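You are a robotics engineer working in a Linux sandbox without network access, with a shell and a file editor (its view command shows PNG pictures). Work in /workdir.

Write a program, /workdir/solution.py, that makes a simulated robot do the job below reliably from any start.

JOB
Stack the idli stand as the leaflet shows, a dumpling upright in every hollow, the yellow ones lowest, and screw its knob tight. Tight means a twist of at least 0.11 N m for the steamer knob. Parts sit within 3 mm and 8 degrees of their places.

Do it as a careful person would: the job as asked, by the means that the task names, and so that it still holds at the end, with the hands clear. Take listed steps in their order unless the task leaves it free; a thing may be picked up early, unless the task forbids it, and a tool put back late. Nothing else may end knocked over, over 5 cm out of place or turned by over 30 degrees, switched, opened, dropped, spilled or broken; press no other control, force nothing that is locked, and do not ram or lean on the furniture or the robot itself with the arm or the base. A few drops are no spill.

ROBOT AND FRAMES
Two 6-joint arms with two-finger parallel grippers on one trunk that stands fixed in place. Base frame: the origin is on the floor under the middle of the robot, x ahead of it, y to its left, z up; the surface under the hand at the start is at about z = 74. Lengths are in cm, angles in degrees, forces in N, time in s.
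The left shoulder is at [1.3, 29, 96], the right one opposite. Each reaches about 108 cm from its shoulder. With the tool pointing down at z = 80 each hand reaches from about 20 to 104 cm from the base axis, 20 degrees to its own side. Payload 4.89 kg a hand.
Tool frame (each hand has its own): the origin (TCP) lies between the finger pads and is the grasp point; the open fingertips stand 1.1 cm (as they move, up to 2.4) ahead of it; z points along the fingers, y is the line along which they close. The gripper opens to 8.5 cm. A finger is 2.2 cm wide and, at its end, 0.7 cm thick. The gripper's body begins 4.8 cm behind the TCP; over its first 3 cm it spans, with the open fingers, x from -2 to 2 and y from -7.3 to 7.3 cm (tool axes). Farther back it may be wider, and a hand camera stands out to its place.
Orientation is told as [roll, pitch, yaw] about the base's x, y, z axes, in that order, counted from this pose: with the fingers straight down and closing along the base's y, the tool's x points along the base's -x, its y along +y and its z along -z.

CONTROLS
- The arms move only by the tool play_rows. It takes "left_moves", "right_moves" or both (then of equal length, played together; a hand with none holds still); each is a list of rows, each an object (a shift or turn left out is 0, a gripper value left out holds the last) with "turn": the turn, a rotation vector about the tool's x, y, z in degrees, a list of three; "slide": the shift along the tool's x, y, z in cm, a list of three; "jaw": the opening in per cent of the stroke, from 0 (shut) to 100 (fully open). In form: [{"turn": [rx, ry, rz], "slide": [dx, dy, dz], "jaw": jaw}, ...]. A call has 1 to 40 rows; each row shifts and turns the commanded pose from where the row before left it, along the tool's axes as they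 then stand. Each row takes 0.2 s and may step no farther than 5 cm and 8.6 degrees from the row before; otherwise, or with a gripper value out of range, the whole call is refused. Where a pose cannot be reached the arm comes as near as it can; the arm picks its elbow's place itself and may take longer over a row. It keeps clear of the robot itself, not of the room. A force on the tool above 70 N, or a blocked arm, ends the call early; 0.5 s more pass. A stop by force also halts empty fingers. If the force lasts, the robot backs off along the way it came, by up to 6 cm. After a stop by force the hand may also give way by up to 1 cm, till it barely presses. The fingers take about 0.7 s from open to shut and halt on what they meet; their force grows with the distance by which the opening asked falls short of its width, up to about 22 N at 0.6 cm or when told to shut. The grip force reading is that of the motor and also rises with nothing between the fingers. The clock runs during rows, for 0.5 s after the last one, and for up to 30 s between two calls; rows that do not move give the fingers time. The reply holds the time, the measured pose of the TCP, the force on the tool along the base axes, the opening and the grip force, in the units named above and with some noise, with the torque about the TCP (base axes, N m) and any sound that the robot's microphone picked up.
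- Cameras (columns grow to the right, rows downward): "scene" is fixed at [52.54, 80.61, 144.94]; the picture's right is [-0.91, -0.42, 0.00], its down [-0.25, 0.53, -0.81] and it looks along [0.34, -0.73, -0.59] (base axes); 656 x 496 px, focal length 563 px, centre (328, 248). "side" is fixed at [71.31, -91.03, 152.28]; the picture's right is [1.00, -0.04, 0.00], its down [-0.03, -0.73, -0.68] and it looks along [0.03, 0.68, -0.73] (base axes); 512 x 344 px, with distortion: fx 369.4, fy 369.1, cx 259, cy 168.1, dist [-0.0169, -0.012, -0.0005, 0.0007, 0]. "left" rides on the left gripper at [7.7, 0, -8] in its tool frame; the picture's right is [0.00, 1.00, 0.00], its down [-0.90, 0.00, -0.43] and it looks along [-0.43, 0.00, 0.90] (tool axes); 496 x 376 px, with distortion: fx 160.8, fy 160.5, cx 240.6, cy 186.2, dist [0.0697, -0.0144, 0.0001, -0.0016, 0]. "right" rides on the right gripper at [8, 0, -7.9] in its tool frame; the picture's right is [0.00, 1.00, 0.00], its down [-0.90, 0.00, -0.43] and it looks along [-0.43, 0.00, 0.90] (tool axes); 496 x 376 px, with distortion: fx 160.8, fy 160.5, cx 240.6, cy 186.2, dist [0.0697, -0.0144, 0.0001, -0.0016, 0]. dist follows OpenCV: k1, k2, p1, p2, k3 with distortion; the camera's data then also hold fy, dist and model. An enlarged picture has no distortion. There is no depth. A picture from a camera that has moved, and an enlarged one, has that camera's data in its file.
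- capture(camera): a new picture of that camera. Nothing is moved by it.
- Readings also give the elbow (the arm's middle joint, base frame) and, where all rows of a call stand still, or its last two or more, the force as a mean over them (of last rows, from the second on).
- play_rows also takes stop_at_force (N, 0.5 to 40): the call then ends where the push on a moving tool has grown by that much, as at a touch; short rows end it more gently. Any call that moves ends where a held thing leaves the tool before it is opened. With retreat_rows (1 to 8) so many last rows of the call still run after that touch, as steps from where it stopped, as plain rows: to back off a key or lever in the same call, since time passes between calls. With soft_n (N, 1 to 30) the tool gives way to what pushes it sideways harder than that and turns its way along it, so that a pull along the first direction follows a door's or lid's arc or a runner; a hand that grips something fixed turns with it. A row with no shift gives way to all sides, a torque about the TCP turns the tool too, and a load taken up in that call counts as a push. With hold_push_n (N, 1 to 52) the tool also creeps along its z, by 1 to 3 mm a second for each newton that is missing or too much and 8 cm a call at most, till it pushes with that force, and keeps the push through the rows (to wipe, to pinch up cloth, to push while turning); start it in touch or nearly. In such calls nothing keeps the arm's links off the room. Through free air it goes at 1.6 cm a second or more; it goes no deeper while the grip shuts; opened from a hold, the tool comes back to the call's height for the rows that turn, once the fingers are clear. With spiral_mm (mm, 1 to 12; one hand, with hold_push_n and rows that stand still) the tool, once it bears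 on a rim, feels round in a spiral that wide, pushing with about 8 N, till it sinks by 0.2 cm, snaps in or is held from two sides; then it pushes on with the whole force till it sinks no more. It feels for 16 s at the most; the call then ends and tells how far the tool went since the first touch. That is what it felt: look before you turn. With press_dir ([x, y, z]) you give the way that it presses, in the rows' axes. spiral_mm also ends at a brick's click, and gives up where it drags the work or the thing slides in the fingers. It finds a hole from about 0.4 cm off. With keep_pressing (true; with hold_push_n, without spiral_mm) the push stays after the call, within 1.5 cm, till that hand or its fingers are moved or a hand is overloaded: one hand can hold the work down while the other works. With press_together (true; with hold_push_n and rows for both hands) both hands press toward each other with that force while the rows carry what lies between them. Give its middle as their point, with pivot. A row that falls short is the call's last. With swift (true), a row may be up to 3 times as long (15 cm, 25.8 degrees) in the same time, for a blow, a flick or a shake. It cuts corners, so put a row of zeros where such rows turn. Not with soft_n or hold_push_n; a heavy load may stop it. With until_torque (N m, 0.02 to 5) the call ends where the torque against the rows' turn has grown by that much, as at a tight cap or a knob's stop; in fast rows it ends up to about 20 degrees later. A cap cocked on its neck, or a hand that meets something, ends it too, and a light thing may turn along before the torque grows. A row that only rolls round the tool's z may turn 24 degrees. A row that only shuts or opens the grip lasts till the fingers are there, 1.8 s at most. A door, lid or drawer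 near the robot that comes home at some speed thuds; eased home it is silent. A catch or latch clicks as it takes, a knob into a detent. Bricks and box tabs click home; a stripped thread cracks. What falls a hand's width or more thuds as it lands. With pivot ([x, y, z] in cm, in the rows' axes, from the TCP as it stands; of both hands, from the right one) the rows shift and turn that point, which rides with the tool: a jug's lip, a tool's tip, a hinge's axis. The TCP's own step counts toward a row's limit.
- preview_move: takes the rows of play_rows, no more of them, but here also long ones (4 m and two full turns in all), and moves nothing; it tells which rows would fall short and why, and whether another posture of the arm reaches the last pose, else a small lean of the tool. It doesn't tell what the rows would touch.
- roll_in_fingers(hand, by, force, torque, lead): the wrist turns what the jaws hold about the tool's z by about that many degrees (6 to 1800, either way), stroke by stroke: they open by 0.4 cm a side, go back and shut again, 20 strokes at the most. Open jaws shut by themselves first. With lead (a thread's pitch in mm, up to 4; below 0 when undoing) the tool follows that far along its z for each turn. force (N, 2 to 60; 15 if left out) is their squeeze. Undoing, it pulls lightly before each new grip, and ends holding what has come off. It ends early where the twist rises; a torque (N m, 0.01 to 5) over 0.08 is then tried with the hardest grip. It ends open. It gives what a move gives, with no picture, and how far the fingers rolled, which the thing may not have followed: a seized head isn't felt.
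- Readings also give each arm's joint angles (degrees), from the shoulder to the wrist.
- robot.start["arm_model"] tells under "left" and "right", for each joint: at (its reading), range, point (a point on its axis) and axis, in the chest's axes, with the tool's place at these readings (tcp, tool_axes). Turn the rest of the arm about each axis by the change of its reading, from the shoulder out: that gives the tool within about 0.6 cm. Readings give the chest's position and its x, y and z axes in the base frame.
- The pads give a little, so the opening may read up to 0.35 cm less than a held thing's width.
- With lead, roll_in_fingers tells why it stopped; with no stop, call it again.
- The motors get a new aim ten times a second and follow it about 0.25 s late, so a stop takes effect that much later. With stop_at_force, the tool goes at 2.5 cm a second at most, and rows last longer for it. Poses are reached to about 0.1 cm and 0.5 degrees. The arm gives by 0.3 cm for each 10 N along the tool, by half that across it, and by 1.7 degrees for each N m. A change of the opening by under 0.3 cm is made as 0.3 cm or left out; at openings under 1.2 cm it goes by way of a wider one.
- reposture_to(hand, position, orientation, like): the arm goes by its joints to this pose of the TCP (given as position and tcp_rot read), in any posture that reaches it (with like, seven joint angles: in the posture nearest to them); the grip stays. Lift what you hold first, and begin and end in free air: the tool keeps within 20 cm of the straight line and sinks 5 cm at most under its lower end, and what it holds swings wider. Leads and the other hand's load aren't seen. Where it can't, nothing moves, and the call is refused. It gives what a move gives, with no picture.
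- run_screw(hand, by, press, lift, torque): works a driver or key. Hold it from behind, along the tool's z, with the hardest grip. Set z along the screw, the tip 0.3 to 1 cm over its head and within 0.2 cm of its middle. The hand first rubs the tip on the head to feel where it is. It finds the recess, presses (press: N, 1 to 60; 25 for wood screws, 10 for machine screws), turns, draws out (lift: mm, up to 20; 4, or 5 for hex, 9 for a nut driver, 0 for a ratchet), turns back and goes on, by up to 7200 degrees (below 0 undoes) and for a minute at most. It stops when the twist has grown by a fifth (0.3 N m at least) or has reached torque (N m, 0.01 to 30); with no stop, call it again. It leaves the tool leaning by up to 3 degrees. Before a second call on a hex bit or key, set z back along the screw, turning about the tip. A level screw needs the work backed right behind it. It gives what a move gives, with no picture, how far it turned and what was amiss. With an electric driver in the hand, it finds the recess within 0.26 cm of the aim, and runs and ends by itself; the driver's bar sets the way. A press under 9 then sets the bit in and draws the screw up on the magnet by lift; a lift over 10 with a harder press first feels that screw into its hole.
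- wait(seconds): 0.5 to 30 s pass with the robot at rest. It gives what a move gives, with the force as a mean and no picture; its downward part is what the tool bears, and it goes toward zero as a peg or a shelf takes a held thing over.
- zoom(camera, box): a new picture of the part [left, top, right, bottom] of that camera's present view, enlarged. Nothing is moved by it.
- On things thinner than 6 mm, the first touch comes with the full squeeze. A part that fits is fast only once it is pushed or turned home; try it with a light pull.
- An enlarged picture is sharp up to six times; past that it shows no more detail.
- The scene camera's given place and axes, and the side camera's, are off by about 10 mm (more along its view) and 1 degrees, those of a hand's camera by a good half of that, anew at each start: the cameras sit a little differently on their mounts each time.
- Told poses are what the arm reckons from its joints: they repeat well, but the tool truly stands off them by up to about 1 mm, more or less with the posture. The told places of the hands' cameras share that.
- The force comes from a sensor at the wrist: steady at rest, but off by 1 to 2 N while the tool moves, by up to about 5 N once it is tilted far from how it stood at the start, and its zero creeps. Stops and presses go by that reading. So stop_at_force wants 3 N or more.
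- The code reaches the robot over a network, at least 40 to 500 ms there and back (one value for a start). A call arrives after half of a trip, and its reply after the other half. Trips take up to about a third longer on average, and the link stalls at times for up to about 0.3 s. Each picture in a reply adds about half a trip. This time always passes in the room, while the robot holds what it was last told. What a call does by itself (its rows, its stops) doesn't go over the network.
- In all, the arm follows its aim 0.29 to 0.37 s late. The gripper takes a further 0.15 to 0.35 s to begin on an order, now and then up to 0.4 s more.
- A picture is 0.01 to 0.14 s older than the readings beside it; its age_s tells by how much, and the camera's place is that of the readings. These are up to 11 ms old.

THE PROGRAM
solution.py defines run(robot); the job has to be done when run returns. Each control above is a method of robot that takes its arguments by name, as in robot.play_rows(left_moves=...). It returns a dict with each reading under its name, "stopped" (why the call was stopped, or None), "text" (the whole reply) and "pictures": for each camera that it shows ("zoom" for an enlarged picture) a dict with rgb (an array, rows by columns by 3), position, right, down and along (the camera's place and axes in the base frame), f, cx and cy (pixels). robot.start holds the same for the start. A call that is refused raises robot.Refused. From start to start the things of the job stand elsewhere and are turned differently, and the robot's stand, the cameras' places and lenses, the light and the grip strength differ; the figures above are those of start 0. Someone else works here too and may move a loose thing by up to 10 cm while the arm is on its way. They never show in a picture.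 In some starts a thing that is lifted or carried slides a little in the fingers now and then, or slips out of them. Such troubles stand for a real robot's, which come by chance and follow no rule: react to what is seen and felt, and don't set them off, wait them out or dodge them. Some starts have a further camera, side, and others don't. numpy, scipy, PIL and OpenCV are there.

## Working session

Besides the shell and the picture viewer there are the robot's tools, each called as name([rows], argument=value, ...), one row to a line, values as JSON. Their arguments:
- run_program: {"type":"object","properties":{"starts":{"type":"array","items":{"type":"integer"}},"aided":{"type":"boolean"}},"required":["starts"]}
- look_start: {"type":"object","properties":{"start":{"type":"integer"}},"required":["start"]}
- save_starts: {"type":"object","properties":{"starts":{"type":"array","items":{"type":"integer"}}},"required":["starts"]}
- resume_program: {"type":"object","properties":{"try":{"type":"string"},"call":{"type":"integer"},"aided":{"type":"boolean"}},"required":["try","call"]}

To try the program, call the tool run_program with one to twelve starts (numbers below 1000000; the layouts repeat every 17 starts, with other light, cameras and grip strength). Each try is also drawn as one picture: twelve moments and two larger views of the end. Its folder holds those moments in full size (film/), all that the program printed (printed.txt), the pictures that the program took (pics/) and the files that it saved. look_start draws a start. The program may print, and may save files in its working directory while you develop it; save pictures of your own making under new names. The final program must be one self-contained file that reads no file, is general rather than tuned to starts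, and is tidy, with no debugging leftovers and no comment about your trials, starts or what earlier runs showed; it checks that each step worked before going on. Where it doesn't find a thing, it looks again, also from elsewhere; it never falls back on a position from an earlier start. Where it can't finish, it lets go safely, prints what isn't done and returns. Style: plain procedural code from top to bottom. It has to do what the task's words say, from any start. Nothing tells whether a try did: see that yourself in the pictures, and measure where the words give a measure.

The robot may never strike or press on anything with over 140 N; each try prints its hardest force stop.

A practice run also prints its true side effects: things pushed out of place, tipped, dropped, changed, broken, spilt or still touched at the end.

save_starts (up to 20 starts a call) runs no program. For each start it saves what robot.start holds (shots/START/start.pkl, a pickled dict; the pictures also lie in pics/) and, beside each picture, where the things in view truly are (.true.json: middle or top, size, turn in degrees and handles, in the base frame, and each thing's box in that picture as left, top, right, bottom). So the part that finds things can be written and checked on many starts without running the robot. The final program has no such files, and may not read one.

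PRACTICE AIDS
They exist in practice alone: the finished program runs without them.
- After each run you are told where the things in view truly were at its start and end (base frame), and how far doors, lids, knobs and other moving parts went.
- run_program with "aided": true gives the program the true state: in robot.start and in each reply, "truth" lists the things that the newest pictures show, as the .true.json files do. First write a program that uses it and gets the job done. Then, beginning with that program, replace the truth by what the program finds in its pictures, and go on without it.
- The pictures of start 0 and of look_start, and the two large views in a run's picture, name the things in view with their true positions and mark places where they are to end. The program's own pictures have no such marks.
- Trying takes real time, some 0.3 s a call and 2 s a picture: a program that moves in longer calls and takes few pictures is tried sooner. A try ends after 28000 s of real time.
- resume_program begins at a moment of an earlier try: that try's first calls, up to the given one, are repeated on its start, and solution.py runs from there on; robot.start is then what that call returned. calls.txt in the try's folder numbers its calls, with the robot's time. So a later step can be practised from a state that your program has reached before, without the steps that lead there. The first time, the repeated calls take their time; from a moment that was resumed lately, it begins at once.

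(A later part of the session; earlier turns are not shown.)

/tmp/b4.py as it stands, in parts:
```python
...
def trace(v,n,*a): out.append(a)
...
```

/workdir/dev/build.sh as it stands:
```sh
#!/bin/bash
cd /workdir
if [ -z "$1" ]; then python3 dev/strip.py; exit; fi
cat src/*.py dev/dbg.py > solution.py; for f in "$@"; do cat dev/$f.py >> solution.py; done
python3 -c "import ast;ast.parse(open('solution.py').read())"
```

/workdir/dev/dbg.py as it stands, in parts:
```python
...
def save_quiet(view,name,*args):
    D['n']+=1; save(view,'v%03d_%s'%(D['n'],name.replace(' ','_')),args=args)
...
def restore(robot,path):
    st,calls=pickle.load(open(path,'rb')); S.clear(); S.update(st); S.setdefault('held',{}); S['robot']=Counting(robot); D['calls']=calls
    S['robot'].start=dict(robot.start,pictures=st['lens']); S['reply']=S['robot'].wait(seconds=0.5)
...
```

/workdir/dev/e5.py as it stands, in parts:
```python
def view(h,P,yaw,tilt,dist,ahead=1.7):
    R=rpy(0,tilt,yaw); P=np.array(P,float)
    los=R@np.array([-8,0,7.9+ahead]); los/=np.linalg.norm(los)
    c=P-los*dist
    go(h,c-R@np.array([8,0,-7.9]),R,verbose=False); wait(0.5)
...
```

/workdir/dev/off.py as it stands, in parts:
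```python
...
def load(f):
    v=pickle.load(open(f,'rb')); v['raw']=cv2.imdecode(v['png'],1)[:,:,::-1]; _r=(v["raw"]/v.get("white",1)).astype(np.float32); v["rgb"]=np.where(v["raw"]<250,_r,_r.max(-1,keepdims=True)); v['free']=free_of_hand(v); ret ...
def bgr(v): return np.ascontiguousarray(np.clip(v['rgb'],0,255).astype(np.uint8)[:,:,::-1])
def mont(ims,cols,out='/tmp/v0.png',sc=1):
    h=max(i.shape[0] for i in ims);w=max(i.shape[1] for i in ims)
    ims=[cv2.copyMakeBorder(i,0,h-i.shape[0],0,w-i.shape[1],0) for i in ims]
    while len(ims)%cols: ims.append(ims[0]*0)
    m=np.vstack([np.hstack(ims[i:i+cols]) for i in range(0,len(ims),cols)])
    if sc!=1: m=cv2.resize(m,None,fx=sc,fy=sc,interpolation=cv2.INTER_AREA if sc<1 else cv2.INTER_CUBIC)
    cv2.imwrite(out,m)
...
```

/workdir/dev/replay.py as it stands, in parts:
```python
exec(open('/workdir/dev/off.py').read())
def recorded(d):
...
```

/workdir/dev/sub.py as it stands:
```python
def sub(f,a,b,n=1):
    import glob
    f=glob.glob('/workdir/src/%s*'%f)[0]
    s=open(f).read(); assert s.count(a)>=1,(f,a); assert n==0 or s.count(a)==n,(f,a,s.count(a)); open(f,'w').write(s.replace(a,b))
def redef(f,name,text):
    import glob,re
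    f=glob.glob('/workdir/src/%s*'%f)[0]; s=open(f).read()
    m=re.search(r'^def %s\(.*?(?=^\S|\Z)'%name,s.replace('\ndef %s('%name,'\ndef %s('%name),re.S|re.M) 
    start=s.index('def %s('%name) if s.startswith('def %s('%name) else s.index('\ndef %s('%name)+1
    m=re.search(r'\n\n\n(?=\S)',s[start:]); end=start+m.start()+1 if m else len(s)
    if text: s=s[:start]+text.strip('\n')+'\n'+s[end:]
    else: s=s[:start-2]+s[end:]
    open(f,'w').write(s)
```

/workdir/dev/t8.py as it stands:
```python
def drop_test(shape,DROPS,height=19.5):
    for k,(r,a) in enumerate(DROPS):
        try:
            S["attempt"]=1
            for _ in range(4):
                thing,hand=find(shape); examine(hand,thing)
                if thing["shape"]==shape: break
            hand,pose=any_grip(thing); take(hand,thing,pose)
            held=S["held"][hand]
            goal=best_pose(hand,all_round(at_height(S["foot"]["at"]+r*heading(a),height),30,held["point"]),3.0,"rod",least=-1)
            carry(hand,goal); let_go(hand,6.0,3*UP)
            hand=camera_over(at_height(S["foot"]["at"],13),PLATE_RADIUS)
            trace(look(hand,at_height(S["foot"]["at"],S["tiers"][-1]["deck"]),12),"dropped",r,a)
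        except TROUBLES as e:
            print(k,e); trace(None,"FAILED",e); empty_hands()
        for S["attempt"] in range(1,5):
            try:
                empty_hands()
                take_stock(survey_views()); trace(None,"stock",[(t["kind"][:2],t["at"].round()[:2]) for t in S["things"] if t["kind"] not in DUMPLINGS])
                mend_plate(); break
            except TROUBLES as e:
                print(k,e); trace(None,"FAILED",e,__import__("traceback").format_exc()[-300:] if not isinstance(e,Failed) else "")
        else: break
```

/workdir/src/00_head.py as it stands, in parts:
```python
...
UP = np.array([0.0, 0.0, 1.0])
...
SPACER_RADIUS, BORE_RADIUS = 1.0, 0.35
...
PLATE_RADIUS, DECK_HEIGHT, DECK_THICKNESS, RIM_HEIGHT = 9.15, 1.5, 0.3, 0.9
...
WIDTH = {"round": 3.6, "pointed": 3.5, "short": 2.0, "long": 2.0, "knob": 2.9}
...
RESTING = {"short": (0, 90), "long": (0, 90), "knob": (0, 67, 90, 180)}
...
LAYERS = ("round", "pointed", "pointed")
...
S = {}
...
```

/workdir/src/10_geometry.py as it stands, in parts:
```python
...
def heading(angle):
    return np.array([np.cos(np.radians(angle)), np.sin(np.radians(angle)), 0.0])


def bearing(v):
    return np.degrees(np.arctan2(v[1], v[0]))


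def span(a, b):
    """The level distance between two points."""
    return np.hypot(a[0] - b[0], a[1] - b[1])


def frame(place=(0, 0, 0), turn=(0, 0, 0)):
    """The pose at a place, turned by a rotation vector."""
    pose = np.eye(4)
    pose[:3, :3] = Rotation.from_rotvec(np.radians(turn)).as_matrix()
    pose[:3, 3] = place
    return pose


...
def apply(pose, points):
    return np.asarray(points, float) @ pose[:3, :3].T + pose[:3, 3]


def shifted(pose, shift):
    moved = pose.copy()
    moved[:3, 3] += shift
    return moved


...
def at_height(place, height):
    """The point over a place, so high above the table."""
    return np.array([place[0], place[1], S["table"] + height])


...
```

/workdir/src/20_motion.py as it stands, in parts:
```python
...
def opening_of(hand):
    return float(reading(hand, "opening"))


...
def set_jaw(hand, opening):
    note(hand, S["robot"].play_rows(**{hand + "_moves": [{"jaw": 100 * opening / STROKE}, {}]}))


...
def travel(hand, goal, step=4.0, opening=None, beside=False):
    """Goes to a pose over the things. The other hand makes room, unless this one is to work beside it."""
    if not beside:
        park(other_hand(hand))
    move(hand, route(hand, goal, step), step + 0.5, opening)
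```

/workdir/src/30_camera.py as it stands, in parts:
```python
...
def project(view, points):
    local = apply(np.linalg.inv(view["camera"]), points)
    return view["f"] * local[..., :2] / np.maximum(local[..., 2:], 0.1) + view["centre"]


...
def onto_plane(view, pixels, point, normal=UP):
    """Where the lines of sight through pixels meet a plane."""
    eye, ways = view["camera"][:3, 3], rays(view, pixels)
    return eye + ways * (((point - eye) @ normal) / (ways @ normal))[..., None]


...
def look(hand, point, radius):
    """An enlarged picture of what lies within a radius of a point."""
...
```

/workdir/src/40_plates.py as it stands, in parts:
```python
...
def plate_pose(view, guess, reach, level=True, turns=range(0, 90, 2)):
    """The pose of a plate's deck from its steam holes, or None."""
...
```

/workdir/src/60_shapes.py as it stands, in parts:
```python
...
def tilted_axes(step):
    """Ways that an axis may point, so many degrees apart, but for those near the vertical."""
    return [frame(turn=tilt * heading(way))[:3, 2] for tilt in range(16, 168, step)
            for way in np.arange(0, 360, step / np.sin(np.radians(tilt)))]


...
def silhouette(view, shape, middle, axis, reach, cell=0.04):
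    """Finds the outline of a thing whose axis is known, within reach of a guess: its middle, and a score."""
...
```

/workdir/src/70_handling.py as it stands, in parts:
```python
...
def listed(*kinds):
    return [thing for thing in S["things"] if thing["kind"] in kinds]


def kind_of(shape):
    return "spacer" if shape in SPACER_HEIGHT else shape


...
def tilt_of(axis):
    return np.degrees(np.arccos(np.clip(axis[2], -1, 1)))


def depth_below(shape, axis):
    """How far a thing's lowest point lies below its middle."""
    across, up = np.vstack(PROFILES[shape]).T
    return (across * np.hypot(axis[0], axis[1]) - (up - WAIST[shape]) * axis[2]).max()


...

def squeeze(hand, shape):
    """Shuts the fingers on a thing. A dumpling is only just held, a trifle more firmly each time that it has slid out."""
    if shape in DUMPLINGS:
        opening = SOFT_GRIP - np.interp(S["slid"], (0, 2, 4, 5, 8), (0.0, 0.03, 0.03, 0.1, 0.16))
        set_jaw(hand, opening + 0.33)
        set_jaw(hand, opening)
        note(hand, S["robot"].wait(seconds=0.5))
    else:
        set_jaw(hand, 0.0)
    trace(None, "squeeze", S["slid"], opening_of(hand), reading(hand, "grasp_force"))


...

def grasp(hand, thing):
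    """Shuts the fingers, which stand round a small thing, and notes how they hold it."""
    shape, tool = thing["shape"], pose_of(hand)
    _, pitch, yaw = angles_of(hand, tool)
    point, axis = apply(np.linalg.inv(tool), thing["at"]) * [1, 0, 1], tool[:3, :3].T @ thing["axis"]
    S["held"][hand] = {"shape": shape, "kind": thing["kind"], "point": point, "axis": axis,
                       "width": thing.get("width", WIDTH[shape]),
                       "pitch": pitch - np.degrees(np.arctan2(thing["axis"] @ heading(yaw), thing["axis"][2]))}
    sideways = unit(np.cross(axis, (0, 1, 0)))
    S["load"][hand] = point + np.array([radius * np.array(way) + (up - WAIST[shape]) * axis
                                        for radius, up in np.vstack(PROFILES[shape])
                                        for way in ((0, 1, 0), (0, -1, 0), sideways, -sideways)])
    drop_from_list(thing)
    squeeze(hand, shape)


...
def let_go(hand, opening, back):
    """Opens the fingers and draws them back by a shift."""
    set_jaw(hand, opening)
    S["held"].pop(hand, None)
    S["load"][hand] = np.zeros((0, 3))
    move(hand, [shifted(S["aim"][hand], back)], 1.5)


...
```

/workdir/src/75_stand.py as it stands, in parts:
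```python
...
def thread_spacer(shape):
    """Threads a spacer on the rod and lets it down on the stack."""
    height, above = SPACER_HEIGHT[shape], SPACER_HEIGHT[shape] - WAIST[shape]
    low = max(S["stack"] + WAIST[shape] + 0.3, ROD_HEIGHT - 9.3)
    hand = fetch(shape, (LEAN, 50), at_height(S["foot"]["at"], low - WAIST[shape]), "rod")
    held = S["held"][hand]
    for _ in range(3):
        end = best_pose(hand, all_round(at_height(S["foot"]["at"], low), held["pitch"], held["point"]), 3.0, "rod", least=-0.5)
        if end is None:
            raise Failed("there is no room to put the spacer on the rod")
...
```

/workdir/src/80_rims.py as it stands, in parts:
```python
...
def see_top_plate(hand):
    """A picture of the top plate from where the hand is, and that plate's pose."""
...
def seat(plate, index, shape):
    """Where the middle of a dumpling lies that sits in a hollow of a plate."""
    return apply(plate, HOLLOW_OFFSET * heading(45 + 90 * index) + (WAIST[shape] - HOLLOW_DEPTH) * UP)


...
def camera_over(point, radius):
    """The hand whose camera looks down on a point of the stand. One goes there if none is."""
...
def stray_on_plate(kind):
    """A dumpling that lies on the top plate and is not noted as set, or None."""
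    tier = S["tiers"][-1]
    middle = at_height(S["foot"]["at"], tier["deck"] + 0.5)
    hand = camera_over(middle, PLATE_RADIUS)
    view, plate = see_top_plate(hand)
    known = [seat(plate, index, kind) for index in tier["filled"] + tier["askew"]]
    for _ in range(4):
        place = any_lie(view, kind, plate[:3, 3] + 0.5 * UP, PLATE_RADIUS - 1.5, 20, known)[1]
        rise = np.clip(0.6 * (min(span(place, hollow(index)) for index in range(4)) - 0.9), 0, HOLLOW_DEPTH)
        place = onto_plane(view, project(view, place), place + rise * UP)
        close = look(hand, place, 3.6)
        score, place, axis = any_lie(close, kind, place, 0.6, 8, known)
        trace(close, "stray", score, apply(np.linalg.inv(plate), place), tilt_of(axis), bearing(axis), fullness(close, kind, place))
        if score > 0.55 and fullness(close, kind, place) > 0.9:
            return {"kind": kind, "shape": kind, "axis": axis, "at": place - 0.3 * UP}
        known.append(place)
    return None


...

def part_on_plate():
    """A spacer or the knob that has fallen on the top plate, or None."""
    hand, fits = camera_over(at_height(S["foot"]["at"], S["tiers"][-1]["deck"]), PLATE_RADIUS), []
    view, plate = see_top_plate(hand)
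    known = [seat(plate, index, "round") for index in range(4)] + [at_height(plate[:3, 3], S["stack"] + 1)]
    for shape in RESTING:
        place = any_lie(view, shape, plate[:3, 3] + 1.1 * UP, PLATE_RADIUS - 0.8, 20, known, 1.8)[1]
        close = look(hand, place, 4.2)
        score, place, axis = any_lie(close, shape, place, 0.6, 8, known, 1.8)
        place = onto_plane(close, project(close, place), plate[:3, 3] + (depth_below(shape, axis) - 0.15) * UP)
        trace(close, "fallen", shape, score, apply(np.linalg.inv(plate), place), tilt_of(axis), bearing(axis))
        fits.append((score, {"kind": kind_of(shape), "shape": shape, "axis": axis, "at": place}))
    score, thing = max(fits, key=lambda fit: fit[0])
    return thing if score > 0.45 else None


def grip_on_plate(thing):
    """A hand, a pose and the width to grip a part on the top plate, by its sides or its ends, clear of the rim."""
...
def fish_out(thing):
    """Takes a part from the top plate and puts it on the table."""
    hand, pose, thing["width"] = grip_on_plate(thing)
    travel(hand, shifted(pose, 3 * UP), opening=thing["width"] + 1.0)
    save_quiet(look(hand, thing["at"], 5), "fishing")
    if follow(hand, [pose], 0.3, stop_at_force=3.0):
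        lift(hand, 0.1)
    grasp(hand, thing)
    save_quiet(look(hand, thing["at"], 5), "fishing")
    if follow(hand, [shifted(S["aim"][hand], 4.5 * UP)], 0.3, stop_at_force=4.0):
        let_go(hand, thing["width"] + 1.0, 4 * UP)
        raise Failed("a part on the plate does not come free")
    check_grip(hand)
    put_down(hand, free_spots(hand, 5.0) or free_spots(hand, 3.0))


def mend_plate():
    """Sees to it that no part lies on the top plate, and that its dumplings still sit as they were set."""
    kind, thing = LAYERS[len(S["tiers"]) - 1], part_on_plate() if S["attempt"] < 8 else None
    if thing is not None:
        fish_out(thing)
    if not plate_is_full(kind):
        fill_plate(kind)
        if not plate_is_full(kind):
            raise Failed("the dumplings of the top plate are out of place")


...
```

View /tmp/v0.png

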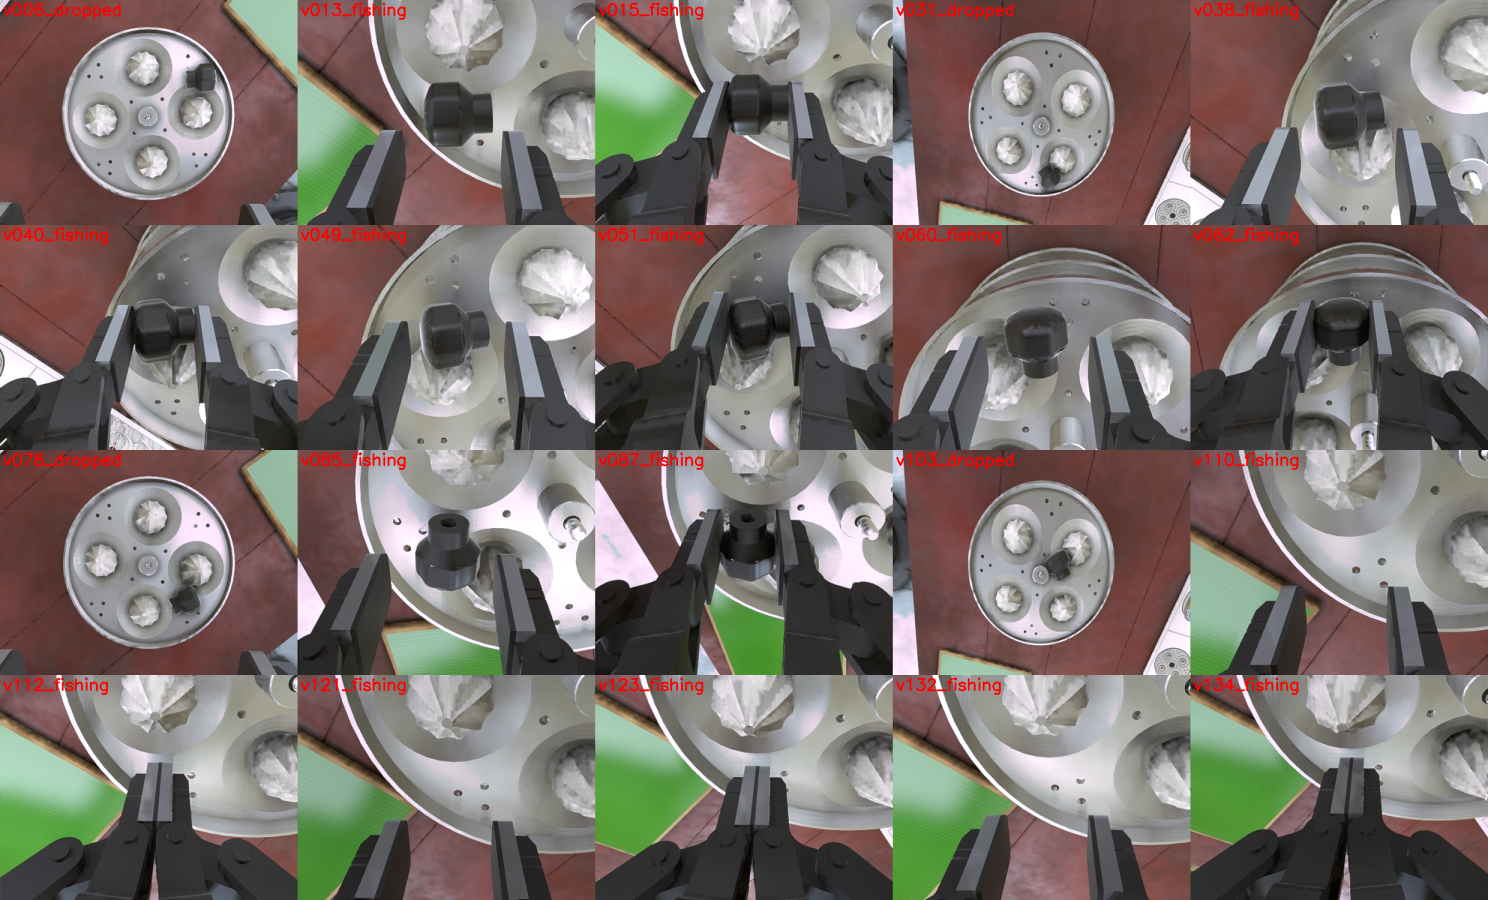

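```bash
cd /workdir; python3 - <<'E'
exec(open('dev/sub.py').read())
redef('80','any_lie','''def blind(view, place, radius, inner=0.0):
    """Leaves a level disc or ring out of a view."""
    around = np.array([heading(a) for a in range(0, 360, 5)])
    cv2.fillPoly(view["free"], [project(view, place + r * around).astype(np.int32) for r in (radius, inner)], 0)


def any_lie(view, shape, middle, reach, step, known):
    """The best fit of a thing that lies anyhow near a point, away from known discs and rings: score, middle, axis."""
    for ring in known:
        blind(view, *ring)
    fits = [(*silhouette(view, shape, middle, axis, reach, 0.06), axis) for axis in [UP] + tilted_axes(step)]
    seen, score, axis = max(fits, key=lambda fit: fit[1])
    return score, onto_plane(view, project(view, seen), middle), axis
''')
sub('80','''known = [seat(plate, index, kind) for index in tier["filled"] + tier["askew"]]''','''known = [(seat(plate, index, kind), 2.3) for index in tier["filled"] + tier["askew"]]''')
sub('80','known.append(place)','known.append((place, 2.3))')
sub('80','''    known = [seat(plate, index, "round") for index in range(4)] + [at_height(plate[:3, 3], S["stack"] + 1)]
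''','''    known = [(seat(plate, index, "round"), 1.3) for index in range(4)]
    known += [(at_height(plate[:3, 3], S["stack"]), SPACER_RADIUS), (plate[:3, 3], 2 * PLATE_RADIUS, PLATE_RADIUS - 0.4)]
    save_quiet(view, "fallentop", plate, S["stack"])
''')
sub('80',', known, 1.8)',', known)',2)
sub('80','return thing if score > 0.45 else None','return thing if score > 0.55 else None')
sub('80','''    hand, pose, thing["width"] = grip_on_plate(thing)
    travel(hand, shifted(pose, 3 * UP), opening=thing["width"] + 1.0)''','''    hand, pose, width = grip_on_plate(thing)
    travel(hand, shifted(pose, 3 * UP), opening=width + 1.0)''')
sub('80','''    grasp(hand, thing)
    save_quiet(look(hand, thing["at"], 5), "fishing")''','''    grasp(hand, thing)
    S["held"][hand]["width"] = np.clip(opening_of(hand), width - 0.3, width + 0.7)
    save_quiet(look(hand, thing["at"], 5), "fishing")''')
sub('80','let_go(hand, thing["width"] + 1.0, 4 * UP)','let_go(hand, width + 1.0, 4 * UP)')
sub('70','''"point": point, "axis": axis,
                       "width": thing.get("width", WIDTH[shape]),
''','''"point": point, "axis": axis, "width": WIDTH[shape],
''')
E
cat > dev/t9.py <<'E'

def run(robot):
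    restore(robot,'/workdir/runs/054_start173/state_full1.pkl')
    drop_test("long",[(5.2,-60),(6,-130),(7,180),(3,20),(4,100),(5,-20)],22)
E
sed -i 's/range(1,5)/range(1,3)/' dev/t8.py
dev/build.sh full t8 t9
```

```text
(no output)
```

resume_program(try="054_start173", call=314)

```text
start 173: the program ran to its end; ended at 970 s after 199 calls; force stops 0; side effects: steam dumpling00 broken; steam dumpling01 broken; steam dumpling00 is still touched; picture: runs/057_start173/film.png
truly, at the start (base frame, cm): steamer foot middle [91.9, -3.8, 81.9], turned 106.0 degrees; short spacer middle [85.4, -16.4, 75.0], turned 58.0 degrees; steamer plate middle [71.5, 6.8, 75.2], turned -91.0 degrees; round dumpling middle [94.6, -24.1, 75.5], turned 4.0 degrees; round dumpling middle [78.3, -10.8, 75.5], turned 134.0 degrees; round dumpling middle [72.7, -53.2, 75.5], turned 163.0 degrees; round dumpling middle [79.6, -47.8, 76.5], turned 9.0 degrees; long spacer middle [77.1, -19.7, 76.2], turned -168.0 degrees; steamer plate middle [75.8, 35.4, 75.2], turned -67.0 degrees; pointed dumpling middle [99.3, -41.3, 75.8], turned -155.0 degrees; pointed dumpling middle [74.8, -41.5, 76.8], turned 118.0 degrees; pointed dumpling middle [67.8, -33.9, 76.8], turned -59.0 degrees; pointed dumpling middle [82.5, -54.2, 75.8], turned 60.0 degrees; long spacer middle [65.3, -18.9, 76.2], turned -35.0 degrees; steamer plate middle [92.0, 19.0, 75.2], turned -50.0 degrees; pointed dumpling middle [66.0, -53.1, 75.8], turned -165.0 degrees
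truly, at the end (base frame, cm): steamer foot middle [85.9, -7.8, 81.9], turned 105.0 degrees; short spacer middle [65.9, 22.1, 75.0], turned 127.0 degrees; steamer plate middle [85.9, -7.8, 77.2], turned -92.0 degrees; round dumpling middle [82.5, -3.8, 82.3], turned 26.0 degrees; round dumpling middle [91.0, -11.6, 77.5], turned -141.0 degrees; round dumpling middle [89.8, -4.0, 77.8], turned -106.0 degrees; round dumpling middle [81.9, -11.5, 77.8], turned 44.0 degrees; long spacer middle [65.7, 3.7, 74.9], turned 140.0 degrees; steamer plate middle [75.8, 35.4, 75.2], turned -67.0 degrees; pointed dumpling middle [99.3, -41.3, 75.8], turned -155.0 degrees; pointed dumpling middle [74.8, -41.4, 76.8], turned 118.0 degrees; pointed dumpling middle [67.8, -33.8, 76.8], turned -59.0 degrees; pointed dumpling middle [82.5, -54.2, 75.8], turned 60.0 degrees; long spacer middle [79.7, -18.4, 74.9], turned 5.0 degrees; steamer plate middle [92.0, 19.0, 75.2], turned -50.0 degrees; pointed dumpling middle [66.0, -53.1, 75.8], turned -165.0 degrees
1 the right hand does not hold its part
1 the right hand does not hold its part
```

```bash
cd /workdir; grep -v "top plate\| set \|carry\|^ " runs/057_start173/log.txt | cut -c1-170; python3 - <<'E'
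exec(open('/workdir/dev/off.py').read())
F=sorted(glob.glob('/workdir/runs/057_start173/v*fallentop.pkl')+glob.glob('/workdir/runs/057_start173/v*fishing.pkl'))
ims=[]
for f in F[:20]:
    im=bgr(load(f)); cv2.putText(im,f[-18:-4],(5,25),0,0.9,(0,0,255),2); ims.append(im)
mont(ims,4,sc=0.7)
E
```

```text
1 c323 t580 rests [ 77.88 -19.22  75.65] [(0.83, 'long', 0, 3.3), (0.56, 'long', 0, 4.3), (0.42, 'short', 0, 1.4)]
3 c325 t585 sight long [-0.11  0.04  0.  ] 0.88
4 c329 t591 squeeze 0 1.96 24.3
6 c335 t605 dropped 5.20 -60
7 c359 t642 stock [('fo', array([86., -8.])), ('pl', array([92., 19.])), ('pl', array([76., 36.])), ('kn', array([ 88., -29.])), ('sp', array([ 66., -19.])), ('sp', array
10 c362 t646 fallen short 0.48 [-4.17 -4.    0.97] 136.00 -116.02
11 c363 t646 fallen long 0.69 [-5.7  -1.59  1.02] 88.00 30.07
12 c364 t646 fallen knob 0.60 [ 3.5  -3.6   1.14] 144.00 -21.95
13 c364 t646 plate grip [(-0.47, 'right', array([  0.  , -10.  ,  30.07]), 2.0), (-0.37, 'right', array([   0.  ,   10.  , -149.93]), 2.0)]
15 c368 t684 squeeze 0 1.85 23.9
18 c375 t697 put down -45.00 53.20 [66.    4.   73.95]
29 c392 t718 sight round [-0.01  0.07  0.  ] 0.69
30 c397 t726 squeeze 0 3.44 0.3
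31 c398 t726 held dumpling [ 82.21 -11.63  77.58] [0.03 0.08 0.03] 0.58 1.00 True 3.44
33 c401 t727 held dumpling [ 82.27 -11.53  82.05] [-0.01  0.   -0.01] 0.66 1.00 True 3.44
36 c410 t738 CHECKPOINT d4p1
45 c428 t758 rests [ 65.54 -18.86  75.65] [(0.91, 'long', 0, 3.3), (0.66, 'short', 0, 2.4), (0.65, 'long', 0, 4.3)]
47 c430 t764 sight long [-0.15 -0.04  0.  ] 0.89
48 c434 t770 squeeze 0 1.96 23.7
50 c440 t784 dropped 6 -130
51 c464 t824 stock [('fo', array([86., -8.])), ('pl', array([92., 19.])), ('pl', array([76., 36.])), ('kn', array([ 88., -29.])), ('sp', array([66., 22.])), ('st', array(
54 c467 t828 fallen short 0.46 [-3.94  4.51  0.84] 152.00 131.53
55 c468 t828 fallen long 0.48 [2.78 3.28 1.22] 160.00 -43.22
56 c469 t828 fallen knob 0.71 [-3.6  -3.55  1.19] 144.00 -90.00
57 c469 t828 plate grip [(-0.22, 'right', array([  0.,  10., -75.]), 2.9), (-0.22, 'right', array([ -0., -10., 105.]), 2.9)]
59 c473 t866 squeeze 0 1.66 23.4
61 c475 t870 FAILED the right hand does not hold its part 
62 c478 t872 lost 
63 c502 t914 stock [('fo', array([86., -8.])), ('pl', array([92., 19.])), ('pl', array([76., 36.])), ('kn', array([ 88., -29.])), ('sp', array([66., 22.])), ('st', array(
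66 c505 t917 fallen short 0.49 [-3.48 -5.32  0.84] 144.00 73.32
67 c506 t917 fallen long 0.61 [-3.81 -5.36  1.25] 152.00 -72.96
68 c507 t917 fallen knob 0.68 [3.51 3.5  1.12] 152.00 -21.84
69 c507 t917 plate grip [(-0.34, 'right', array([ 0.  ,  0.  , 83.16]), 2.9), (-0.34, 'right', array([  0.  ,   0.  , -96.84]), 2.9)]
71 c511 t966 squeeze 0 1.66 23.4
73 c513 t970 FAILED the right hand does not hold its part 
```

View /tmp/v0.png

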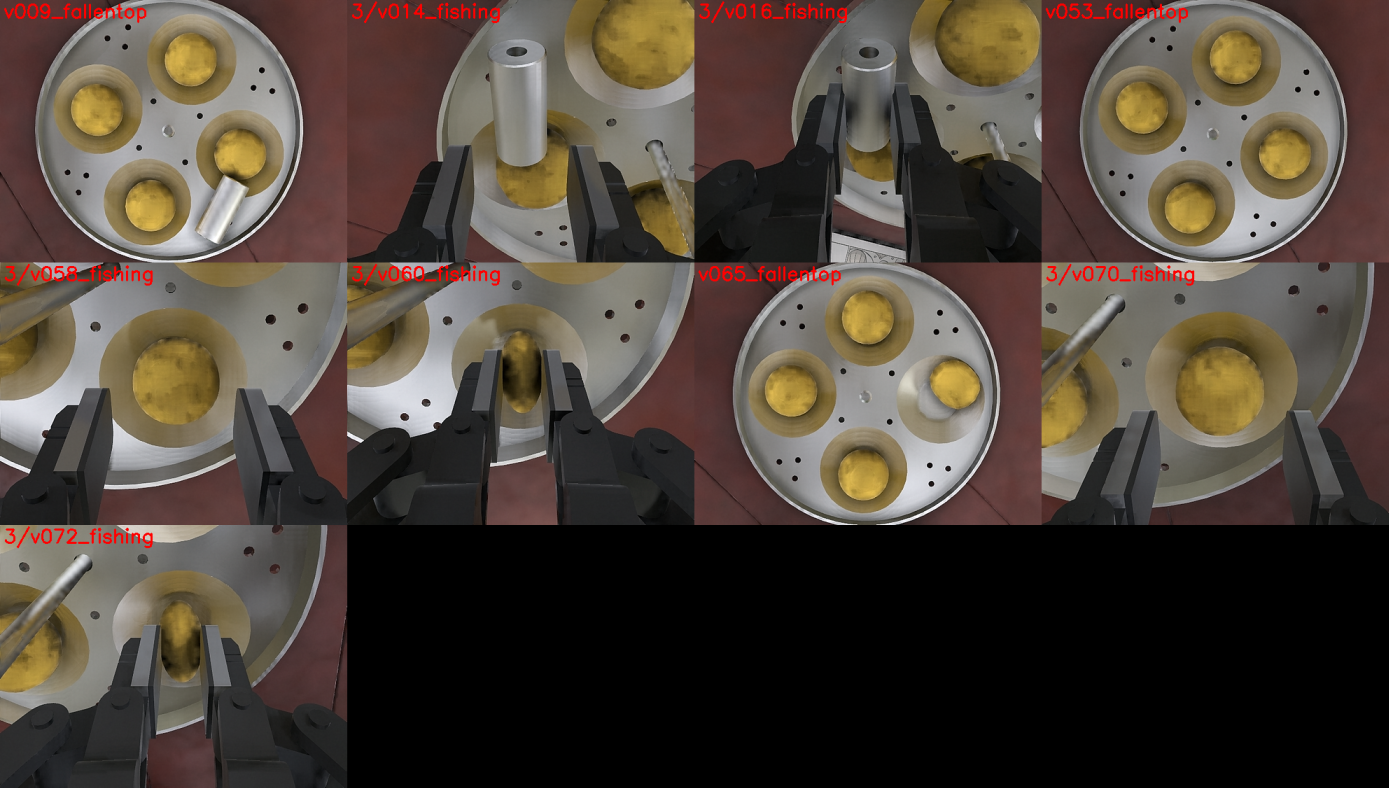

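```bash
cd /workdir; cat > /tmp/f1.py <<'E'
exec(open('/workdir/dev/off.py').read())
import re
cases=[(f,12.9,14.9) for f in sorted(glob.glob('/workdir/runs/056_start144/v*dropped.pkl'))]+[(f,3.5,3.5) for f in sorted(glob.glob('/workdir/runs/057_start173/v*dropped.pkl'))]
for d in sorted(glob.glob('/workdir/runs/054*'))[::2]:
    L=open(d+'/log.txt').read().split('\n'); tier=0
    for i,l in enumerate(L):
        if 'CHECKPOINT full' in l: tier=int(l[-1])
        if ' spacer on ' in l and tier:
            n=[x for x in L[i-3:i] if ' stand ' in x][-1].split()[0]
            deck=(3.5,8.2,12.9)[tier-1]
            cases.append((d+'/v%03d_stand.pkl'%int(n),deck,deck+(4.4 if tier<3 else 2)))
for f,deck,stack in cases:
    v=load(f); c=onto_plane(v,np.array([248,187.]),at_height((0,0),deck))
    plate=plate_pose(v,frame(c),3.0)
    if plate is None: print(f,'no plate'); continue
    known=[(seat(plate,i,"round"),2.0) for i in range(4)]+[(at_height(plate[:3,3],stack),1.1),(plate[:3,3],2*PLATE_RADIUS,PLATE_RADIUS-0.4)]
    out=[]
    for shape in RESTING:
        v=load(f)
        sc,place,axis=any_lie(v,shape,plate[:3,3]+1.1*UP,PLATE_RADIUS-0.8,20,known)
        v=load(f)
        sc2,place,axis=any_lie(v,shape,place,0.5,8,[(k[0],1.3) for k in known[:4]]+known[5:])
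        out.append('%s %.2f %.2f r%.1f s%.1f t%.0f'%(shape,sc,sc2,span(place,plate[:3,3]),min(span(place,k[0]) for k in known[:4]),tilt_of(axis)))
    print(f[14:-4],' | '.join(out))
E
python3 /tmp/f1.py
```

```text
Still running in the background as job /tmp/bash_jobs.1000/611c6d9643f3 (pid 13426).
```

```bash
cat /tmp/bash_jobs.1000/611c6d9643f3/stdout
```

```text
056_start144/v006_dropped short 0.62 0.64 r7.0 s3.3 t40 | long 0.58 0.63 r7.0 s3.3 t24 | knob 0.81 0.84 r0.1 s5.1 t0
056_start144/v031_dropped short 0.55 0.80 r0.0 s5.2 t16 | long 0.52 0.76 r0.0 s5.2 t0 | knob 0.84 0.88 r0.1 s5.1 t0
056_start144/v078_dropped short 0.58 0.61 r5.8 s3.6 t144 | long 0.51 0.60 r5.9 s3.6 t160 | knob 0.83 0.84 r0.1 s5.1 t0
056_start144/v103_dropped short 0.41 0.40 r3.1 s3.0 t32 | long 0.42 0.48 r2.4 s2.8 t128 | knob 0.57 0.58 r0.1 s5.1 t0
057_start173/v006_dropped short 0.49 0.50 r7.2 s4.6 t88 | long 0.69 0.80 r5.9 s2.9 t96 | knob 0.41 0.50 r5.9 s1.1 t56
057_start173/v050_dropped short 0.40 0.40 r7.0 s4.0 t32 | long 0.42 0.53 r5.9 s1.0 t152 | knob 0.38 0.35 r5.6 s1.5 t64
054_start169/v151_stand short 0.42 0.42 r7.1 s3.9 t160 | long 0.50 0.49 r6.6 s3.9 t24 | knob 0.48 0.53 r0.1 s5.1 t24
054_start169/v254_stand short 0.42 0.43 r7.0 s3.9 t32 | long 0.43 0.43 r6.5 s3.9 t24 | knob 0.46 0.48 r0.0 s5.2 t32
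054_start169/v362_stand short 0.48 0.73 r0.0 s5.2 t16 | long 0.48 0.49 r6.5 s3.9 t24 | knob 0.78 0.80 r0.1 s5.1 t0
054_start171/v166_stand short 0.47 0.47 r7.1 s4.0 t24 | long 0.42 0.49 r7.0 s3.7 t32 | knob 0.54 0.57 r0.0 s5.2 t16
054_start171/v276_stand short 0.39 0.38 r7.0 s3.9 t24 | long 0.41 0.41 r7.0 s4.9 t40 | knob 0.39 0.42 r6.7 s3.4 t144
054_start171/v383_stand short 0.51 0.74 r0.3 s4.9 t160 | long 0.48 0.70 r0.1 s5.2 t0 | knob 0.79 0.82 r0.1 s5.1 t0
054_start173/v148_stand short 0.48 0.47 r7.0 s3.9 t32 | long 0.45 0.45 r7.1 s4.8 t32 | knob 0.50 0.58 r0.2 s5.0 t0
054_start173/v250_stand short 0.41 0.41 r7.0 s3.9 t24 | long 0.42 0.42 r6.6 s3.9 t32 | knob 0.53 0.60 r0.1 s5.1 t160
054_start173/v351_stand short 0.50 0.77 r0.2 s5.0 t152 | long 0.50 0.75 r0.0 s5.2 t0 | knob 0.78 0.82 r0.1 s5.1 t0
054_start175/v121_stand short 0.41 0.42 r7.1 s4.0 t16 | long 0.43 0.44 r4.8 s3.6 t88 | knob 0.49 0.51 r0.2 s5.0 t40
054_start175/v232_stand short 0.39 0.39 r7.0 s3.9 t112 | long 0.41 0.48 r4.0 s1.4 t160 | knob 0.50 0.61 r0.1 s5.1 t0
054_start175/v330_stand short 0.50 0.77 r0.0 s5.2 t16 | long 0.47 0.76 r0.0 s5.2 t0 | knob 0.76 0.80 r0.1 s5.1 t0
054_start177/v141_stand short 0.41 0.41 r7.0 s4.0 t32 | long 0.44 0.44 r4.8 s3.5 t88 | knob 0.51 0.56 r0.1 s5.1 t160
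054_start177/v255_stand short 0.44 0.46 r7.0 s3.9 t32 | long 0.46 0.47 r7.0 s4.3 t136 | knob 0.44 0.58 r0.2 s5.1 t32
054_start177/v354_stand short 0.50 0.76 r0.5 s4.8 t144 | long 0.49 0.71 r0.1 s5.1 t16 | knob 0.71 0.80 r0.2 s5.0 t0
```

```bash
cd /workdir; python3 - <<'E'
exec(open('dev/sub.py').read())
redef('80','part_on_plate','''def parts_missing():
    """Whether the table holds fewer spacers and knobs than are left to put on."""
    parts = listed("spacer", "knob", "stray")
    count = sum(all(span(thing["at"], other["at"]) > 3 for other in parts[:index]) for index, thing in enumerate(parts))
    return count < len(LAYERS) + 2 - len(S["tiers"]) - (S["stack"] > S["tiers"][-1]["deck"])


def part_on_plate():
    """A spacer or the knob that has fallen on the top plate, or None. The dumplings, the rod and the rim are left out."""
    hand, fits = camera_over(at_height(S["foot"]["at"], S["tiers"][-1]["deck"]), PLATE_RADIUS), []
    view, plate = see_top_plate(hand)
    known = [(seat(plate, index, "round"), 2.05) for index in range(4)]
    known += [(at_height(plate[:3, 3], S["stack"]), 1.8), (plate[:3, 3], 2 * PLATE_RADIUS, PLATE_RADIUS - 0.3)]
    save_quiet(view, "fallentop", plate, S["stack"])
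    for shape in RESTING:
        place = any_lie(view, shape, plate[:3, 3] + 1.1 * UP, PLATE_RADIUS - 0.8, 20, known)[1]
        close = look(hand, place, 4.2)
        score, place, axis = any_lie(close, shape, place, 0.6, 8, known)
        place = onto_plane(close, project(close, place), plate[:3, 3] + (depth_below(shape, axis) - 0.15) * UP)
        trace(close, "fallen", shape, score, apply(np.linalg.inv(plate), place), tilt_of(axis), bearing(axis))
        if score > 0.57 and min(span(place, ring[0]) for ring in known) > 2.0:
            fits.append((score, {"kind": kind_of(shape), "shape": shape, "axis": axis, "at": place}))
    return max(fits, key=lambda fit: fit[0], default=(0, None))[1]
''')
sub('80','''    kind, thing = LAYERS[len(S["tiers"]) - 1], part_on_plate() if S["attempt"] < 8 else None
''','''    kind, thing = LAYERS[len(S["tiers"]) - 1], part_on_plate() if parts_missing() else None
''')
sub('80','''    grasp(hand, thing)
    S["held"][hand]["width"] = np.clip(opening_of(hand), width - 0.3, width + 0.7)''','''    grasp(hand, thing, width - 0.9)
    S["held"][hand]["width"] = np.clip(opening_of(hand), width - 0.1, width + 0.7)''')
sub('70','def grasp(hand, thing):','def grasp(hand, thing, narrowest=0.0):')
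sub('70','    squeeze(hand, shape)\n','    squeeze(hand, shape, narrowest)\n')
sub('70','def squeeze(hand, shape):','def squeeze(hand, shape, narrowest):')
sub('70','''    else:
        set_jaw(hand, 0.0)
    trace(None, "squeeze"''','''    else:
        set_jaw(hand, narrowest)
    trace(None, "squeeze"''')
E
cat > dev/t9.py <<'E'

def run(robot):
    restore(robot,'/workdir/runs/054_start173/state_full1.pkl')
    drop_test("long",[(6,-100),(7,180),(3,20),(4,100),(5,-20)],22)
    drop_test("short",[(6,-100),(7,180),(3,20),(5,100),(5,-20)],20)
E
dev/build.sh full t8 t9
```

```text
(no output)
```

resume_program(try="054_start173", call=314)

```text
start 173: the program ran to its end; ended at 1110 s after 319 calls; force stops 0; side effects: none; picture: runs/058_start173/film.png
truly, at the start (base frame, cm): steamer foot middle [91.9, -3.8, 81.9], turned 106.0 degrees; short spacer middle [85.4, -16.4, 75.0], turned 58.0 degrees; steamer plate middle [71.5, 6.8, 75.2], turned -91.0 degrees; round dumpling middle [94.6, -24.1, 75.5], turned 4.0 degrees; round dumpling middle [78.3, -10.8, 75.5], turned 134.0 degrees; round dumpling middle [72.7, -53.2, 75.5], turned 163.0 degrees; round dumpling middle [79.6, -47.8, 76.5], turned 9.0 degrees; long spacer middle [77.1, -19.7, 76.2], turned -168.0 degrees; steamer plate middle [75.8, 35.4, 75.2], turned -67.0 degrees; pointed dumpling middle [99.3, -41.3, 75.8], turned -155.0 degrees; pointed dumpling middle [74.8, -41.5, 76.8], turned 118.0 degrees; pointed dumpling middle [67.8, -33.9, 76.8], turned -59.0 degrees; pointed dumpling middle [82.5, -54.2, 75.8], turned 60.0 degrees; long spacer middle [65.3, -18.9, 76.2], turned -35.0 degrees; steamer plate middle [92.0, 19.0, 75.2], turned -50.0 degrees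; pointed dumpling middle [66.0, -53.1, 75.8], turned -165.0 degrees
truly, at the end (base frame, cm): steamer foot middle [85.9, -7.8, 81.9], turned 105.0 degrees; short spacer middle [95.1, -19.6, 74.9], turned 70.0 degrees; steamer plate middle [85.9, -7.8, 77.2], turned -89.0 degrees; round dumpling middle [82.2, -4.4, 77.9], turned 27.0 degrees; round dumpling middle [90.0, -11.6, 77.7], turned -140.0 degrees; round dumpling middle [89.5, -4.4, 77.8], turned -103.0 degrees; round dumpling middle [82.1, -11.7, 77.8], turned 51.0 degrees; long spacer middle [88.5, -14.9, 78.3], turned 110.0 degrees; steamer plate middle [75.8, 35.4, 75.2], turned -67.0 degrees; pointed dumpling middle [99.3, -41.3, 75.8], turned -155.0 degrees; pointed dumpling middle [74.8, -41.4, 76.8], turned 118.0 degrees; pointed dumpling middle [67.8, -33.8, 76.8], turned -59.0 degrees; pointed dumpling middle [82.5, -54.2, 75.8], turned 60.0 degrees; long spacer middle [65.3, -18.9, 76.2], turned -35.0 degrees; steamer plate middle [92.0, 19.0, 75.2], turned -50.0 degrees; pointed dumpling middle [66.0, -53.1, 75.8], turned -165.0 degrees
0 the dumplings of the top plate are out of place
0 the right hand does not hold its part
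0 the right hand does not hold its part
0 the right hand does not hold its part
```

```bash
cd /workdir; grep -v "top plate\|carry\|^ \|held dump" runs/058_start173/log.txt | cut -c1-150; python3 - <<'E'
exec(open('/workdir/dev/off.py').read())
F=sorted(glob.glob('/workdir/runs/058_start173/v*fallentop.pkl')+glob.glob('/workdir/runs/058_start173/v*fishing.pkl'))
ims=[]
for f in F[:20]:
    im=bgr(load(f)); cv2.putText(im,f[-18:-4],(5,25),0,0.9,(0,0,255),2); ims.append(im)
mont(ims,4,sc=0.7)
E
```

```text
1 c323 t579 rests [ 77.92 -19.24  75.65] [(0.84, 'long', 0, 3.3), (0.57, 'long', 0, 4.3), (0.44, 'short', 0, 2.4)]
3 c325 t585 sight long [-0.12  0.04  0.  ] 0.90
4 c329 t591 squeeze 0 1.96 23.7
6 c335 t605 dropped 6 -100
7 c359 t642 stock [('fo', array([86., -8.])), ('pl', array([92., 19.])), ('pl', array([76., 36.])), ('kn', array([ 88., -29.])), ('sp', array([ 66., -
10 c362 t645 fallen short 0.52 [-5.35 -0.03  1.09] 120.00 131.70
11 c363 t645 fallen long 0.47 [-5.45  0.21  2.9 ] 48.00 49.95
12 c364 t645 fallen knob 0.45 [-7.16  1.42  1.51] 72.00 -105.12
14 c367 t673 set [89.67 -4.1  77.66] [-0.05 -0.23  0.  ] 0.76 True
16 c370 t675 set [82.29 -4.16 77.67] [-0.09 -0.13  0.  ] 0.79 True
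18 c373 t677 set [ 82.34 -11.5   77.57] [ 0.03 -0.33  0.  ] 0.81 True
20 c376 t679 set [ 89.71 -11.47  77.53] [ 0.26 -0.12  0.  ] 0.72 True
22 c379 t681 set [ 82.32 -11.53  77.57] [ 0.04 -0.31  0.  ] 0.78 True
23 c381 t684 sight round [-0.03  0.03  0.  ] 0.69
24 c386 t692 squeeze 0 3.44 0.1
29 c399 t704 set [ 82.32 -11.5   77.57] [-0.14  0.01  0.  ] 0.79 True
30 c399 t704 CHECKPOINT d4p1
32 c402 t706 set [89.63 -4.07 77.63] [-0.05 -0.22  0.  ] 0.76 True
34 c405 t708 set [82.27 -4.15 77.64] [-0.04 -0.08  0.  ] 0.77 True
36 c408 t710 set [ 82.31 -11.5   77.58] [-0.12  0.01  0.  ] 0.80 True
38 c411 t712 set [ 89.72 -11.46  77.55] [ 0.25 -0.17  0.  ] 0.71 True
40 c435 t751 stock [('fo', array([86., -8.])), ('pl', array([92., 19.])), ('pl', array([76., 36.])), ('kn', array([ 88., -29.])), ('sp', array([ 66., 
43 c438 t754 fallen short 0.50 [-7.03  1.68  0.89] 152.00 -143.27
44 c439 t754 fallen long 0.47 [-6.75 -1.5   2.61] 56.00 -179.81
45 c440 t754 fallen knob 0.45 [-7.13  1.41  1.47] 72.00 -105.12
47 c443 t785 set [89.66 -4.12 77.62] [-0.06 -0.23  0.  ] 0.77 True
49 c446 t787 set [82.28 -4.16 77.64] [-0.04 -0.1   0.  ] 0.77 True
51 c449 t788 set [ 82.35 -11.5   77.59] [-0.13  0.02  0.  ] 0.83 True
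53 c452 t790 set [ 89.71 -11.48  77.56] [ 0.25 -0.16  0.  ] 0.73 True
55 c454 t790 set [ 89.7  -11.47  77.55] [ 0.26 -0.16  0.  ] 0.74 True
56 c456 t795 sight round [-0.06 -0.02  0.  ] 0.76
57 c461 t803 squeeze 0 3.44 0.4
61 c465 t805 FAILED the right hand does not hold its part 
62 c471 t816 rests [ 65.49 -18.94  75.65] [(0.91, 'long', 0, 3.3), (0.66, 'long', 0, 4.3), (0.64, 'short', 0, 2.4)]
64 c478 t830 rests [65.97 22.07 75.65] [(0.91, 'short', 0, 1.4), (0.62, 'short', 90, 1.0), (0.6, 'short', 0, 2.4)]
66 c480 t836 sight short [0.14 0.07 0.  ] 0.92
67 c484 t841 squeeze 1 1.96 23.9
69 c491 t864 dropped 6 -100
71 c498 t879 put down 40.00 0.37 [66.    4.   73.95]
72 c520 t916 stock [('fo', array([86., -8.])), ('pl', array([92., 19.])), ('pl', array([76., 36.])), ('kn', array([ 88., -29.])), ('sp', array([ 66., 
75 c523 t919 fallen short 0.47 [-7.05  1.69  0.89] 152.00 -143.27
76 c524 t919 fallen long 0.46 [-7.1  -1.46  1.41] 128.00 -145.44
77 c525 t919 fallen knob 0.40 [2.02 3.54 1.2 ] 136.00 163.36
79 c528 t949 set [89.61 -4.09 77.65] [-0.04 -0.23  0.  ] 0.75 True
81 c531 t951 set [82.25 -4.19 77.67] [ 0.04 -0.35  0.  ] 0.80 True
83 c534 t953 set [ 82.34 -11.55  77.57] [-0.11 -0.1   0.  ] 0.81 True
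85 c537 t955 set [ 89.73 -11.43  77.53] [ 0.32 -0.14  0.  ] 0.70 True
87 c540 t957 set [82.24 -4.2  77.67] [ 0.06 -0.36  0.  ] 0.77 True
88 c542 t965 sight round [-0.05 -0.08  0.  ] 0.81
89 c546 t969 REPLY play_rows stopped in row 2 (right hand): the held thing left the tool; the comma [] [(3.44, 0.1, [-0.2, -0.6, 0.7]), (8.51, 0.0, [0
90 c547 t972 squeeze 1 3.48 0.4
95 c560 t986 set [82.3  -4.27 77.71] [-0.01 -0.16  0.  ] 0.83 True
96 c560 t986 CHECKPOINT d3p1
98 c563 t988 set [ 89.73 -11.56  77.48] [ 0.26 -0.12  0.  ] 0.78 True
99 c565 t996 sight round [0.   0.07 0.  ] 0.78
100 c570 t1004 squeeze 0 3.44 0.3
104 c574 t1005 FAILED the right hand does not hold its part 
106 c581 t1019 put down 40.00 0.40 [66.    4.   73.95]
107 c603 t1056 stock [('fo', array([86., -8.])), ('pl', array([92., 19.])), ('pl', array([76., 36.])), ('kn', array([ 88., -28.])), ('sp', array([ 66.
110 c606 t1059 fallen short 0.48 [-5.3  -0.04  1.11] 120.00 131.70
111 c607 t1059 fallen long 0.49 [-6.54 -3.15  2.67] 56.00 16.15
112 c608 t1059 fallen knob 0.43 [-7.13  1.41  1.52] 80.00 -100.69
114 c611 t1091 set [89.69 -4.16 77.68] [-0.05 -0.26  0.  ] 0.74 True
116 c614 t1093 set [82.31 -4.2  77.71] [ 0.02 -0.18  0.  ] 0.79 True
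118 c617 t1095 set [ 82.39 -11.56  77.54] [-0.14 -0.1   0.  ] 0.81 True
120 c620 t1097 set [ 89.74 -11.48  77.5 ] [ 0.32 -0.01  0.  ] 0.73 True
122 c622 t1097 set [ 89.74 -11.5   77.49] [ 0.33 -0.    0.  ] 0.70 True
123 c624 t1101 sight round [-0.01 -0.09  0.  ] 0.73
124 c629 t1108 squeeze 1 3.40 0.3
128 c633 t1110 FAILED the right hand does not hold its part 
```

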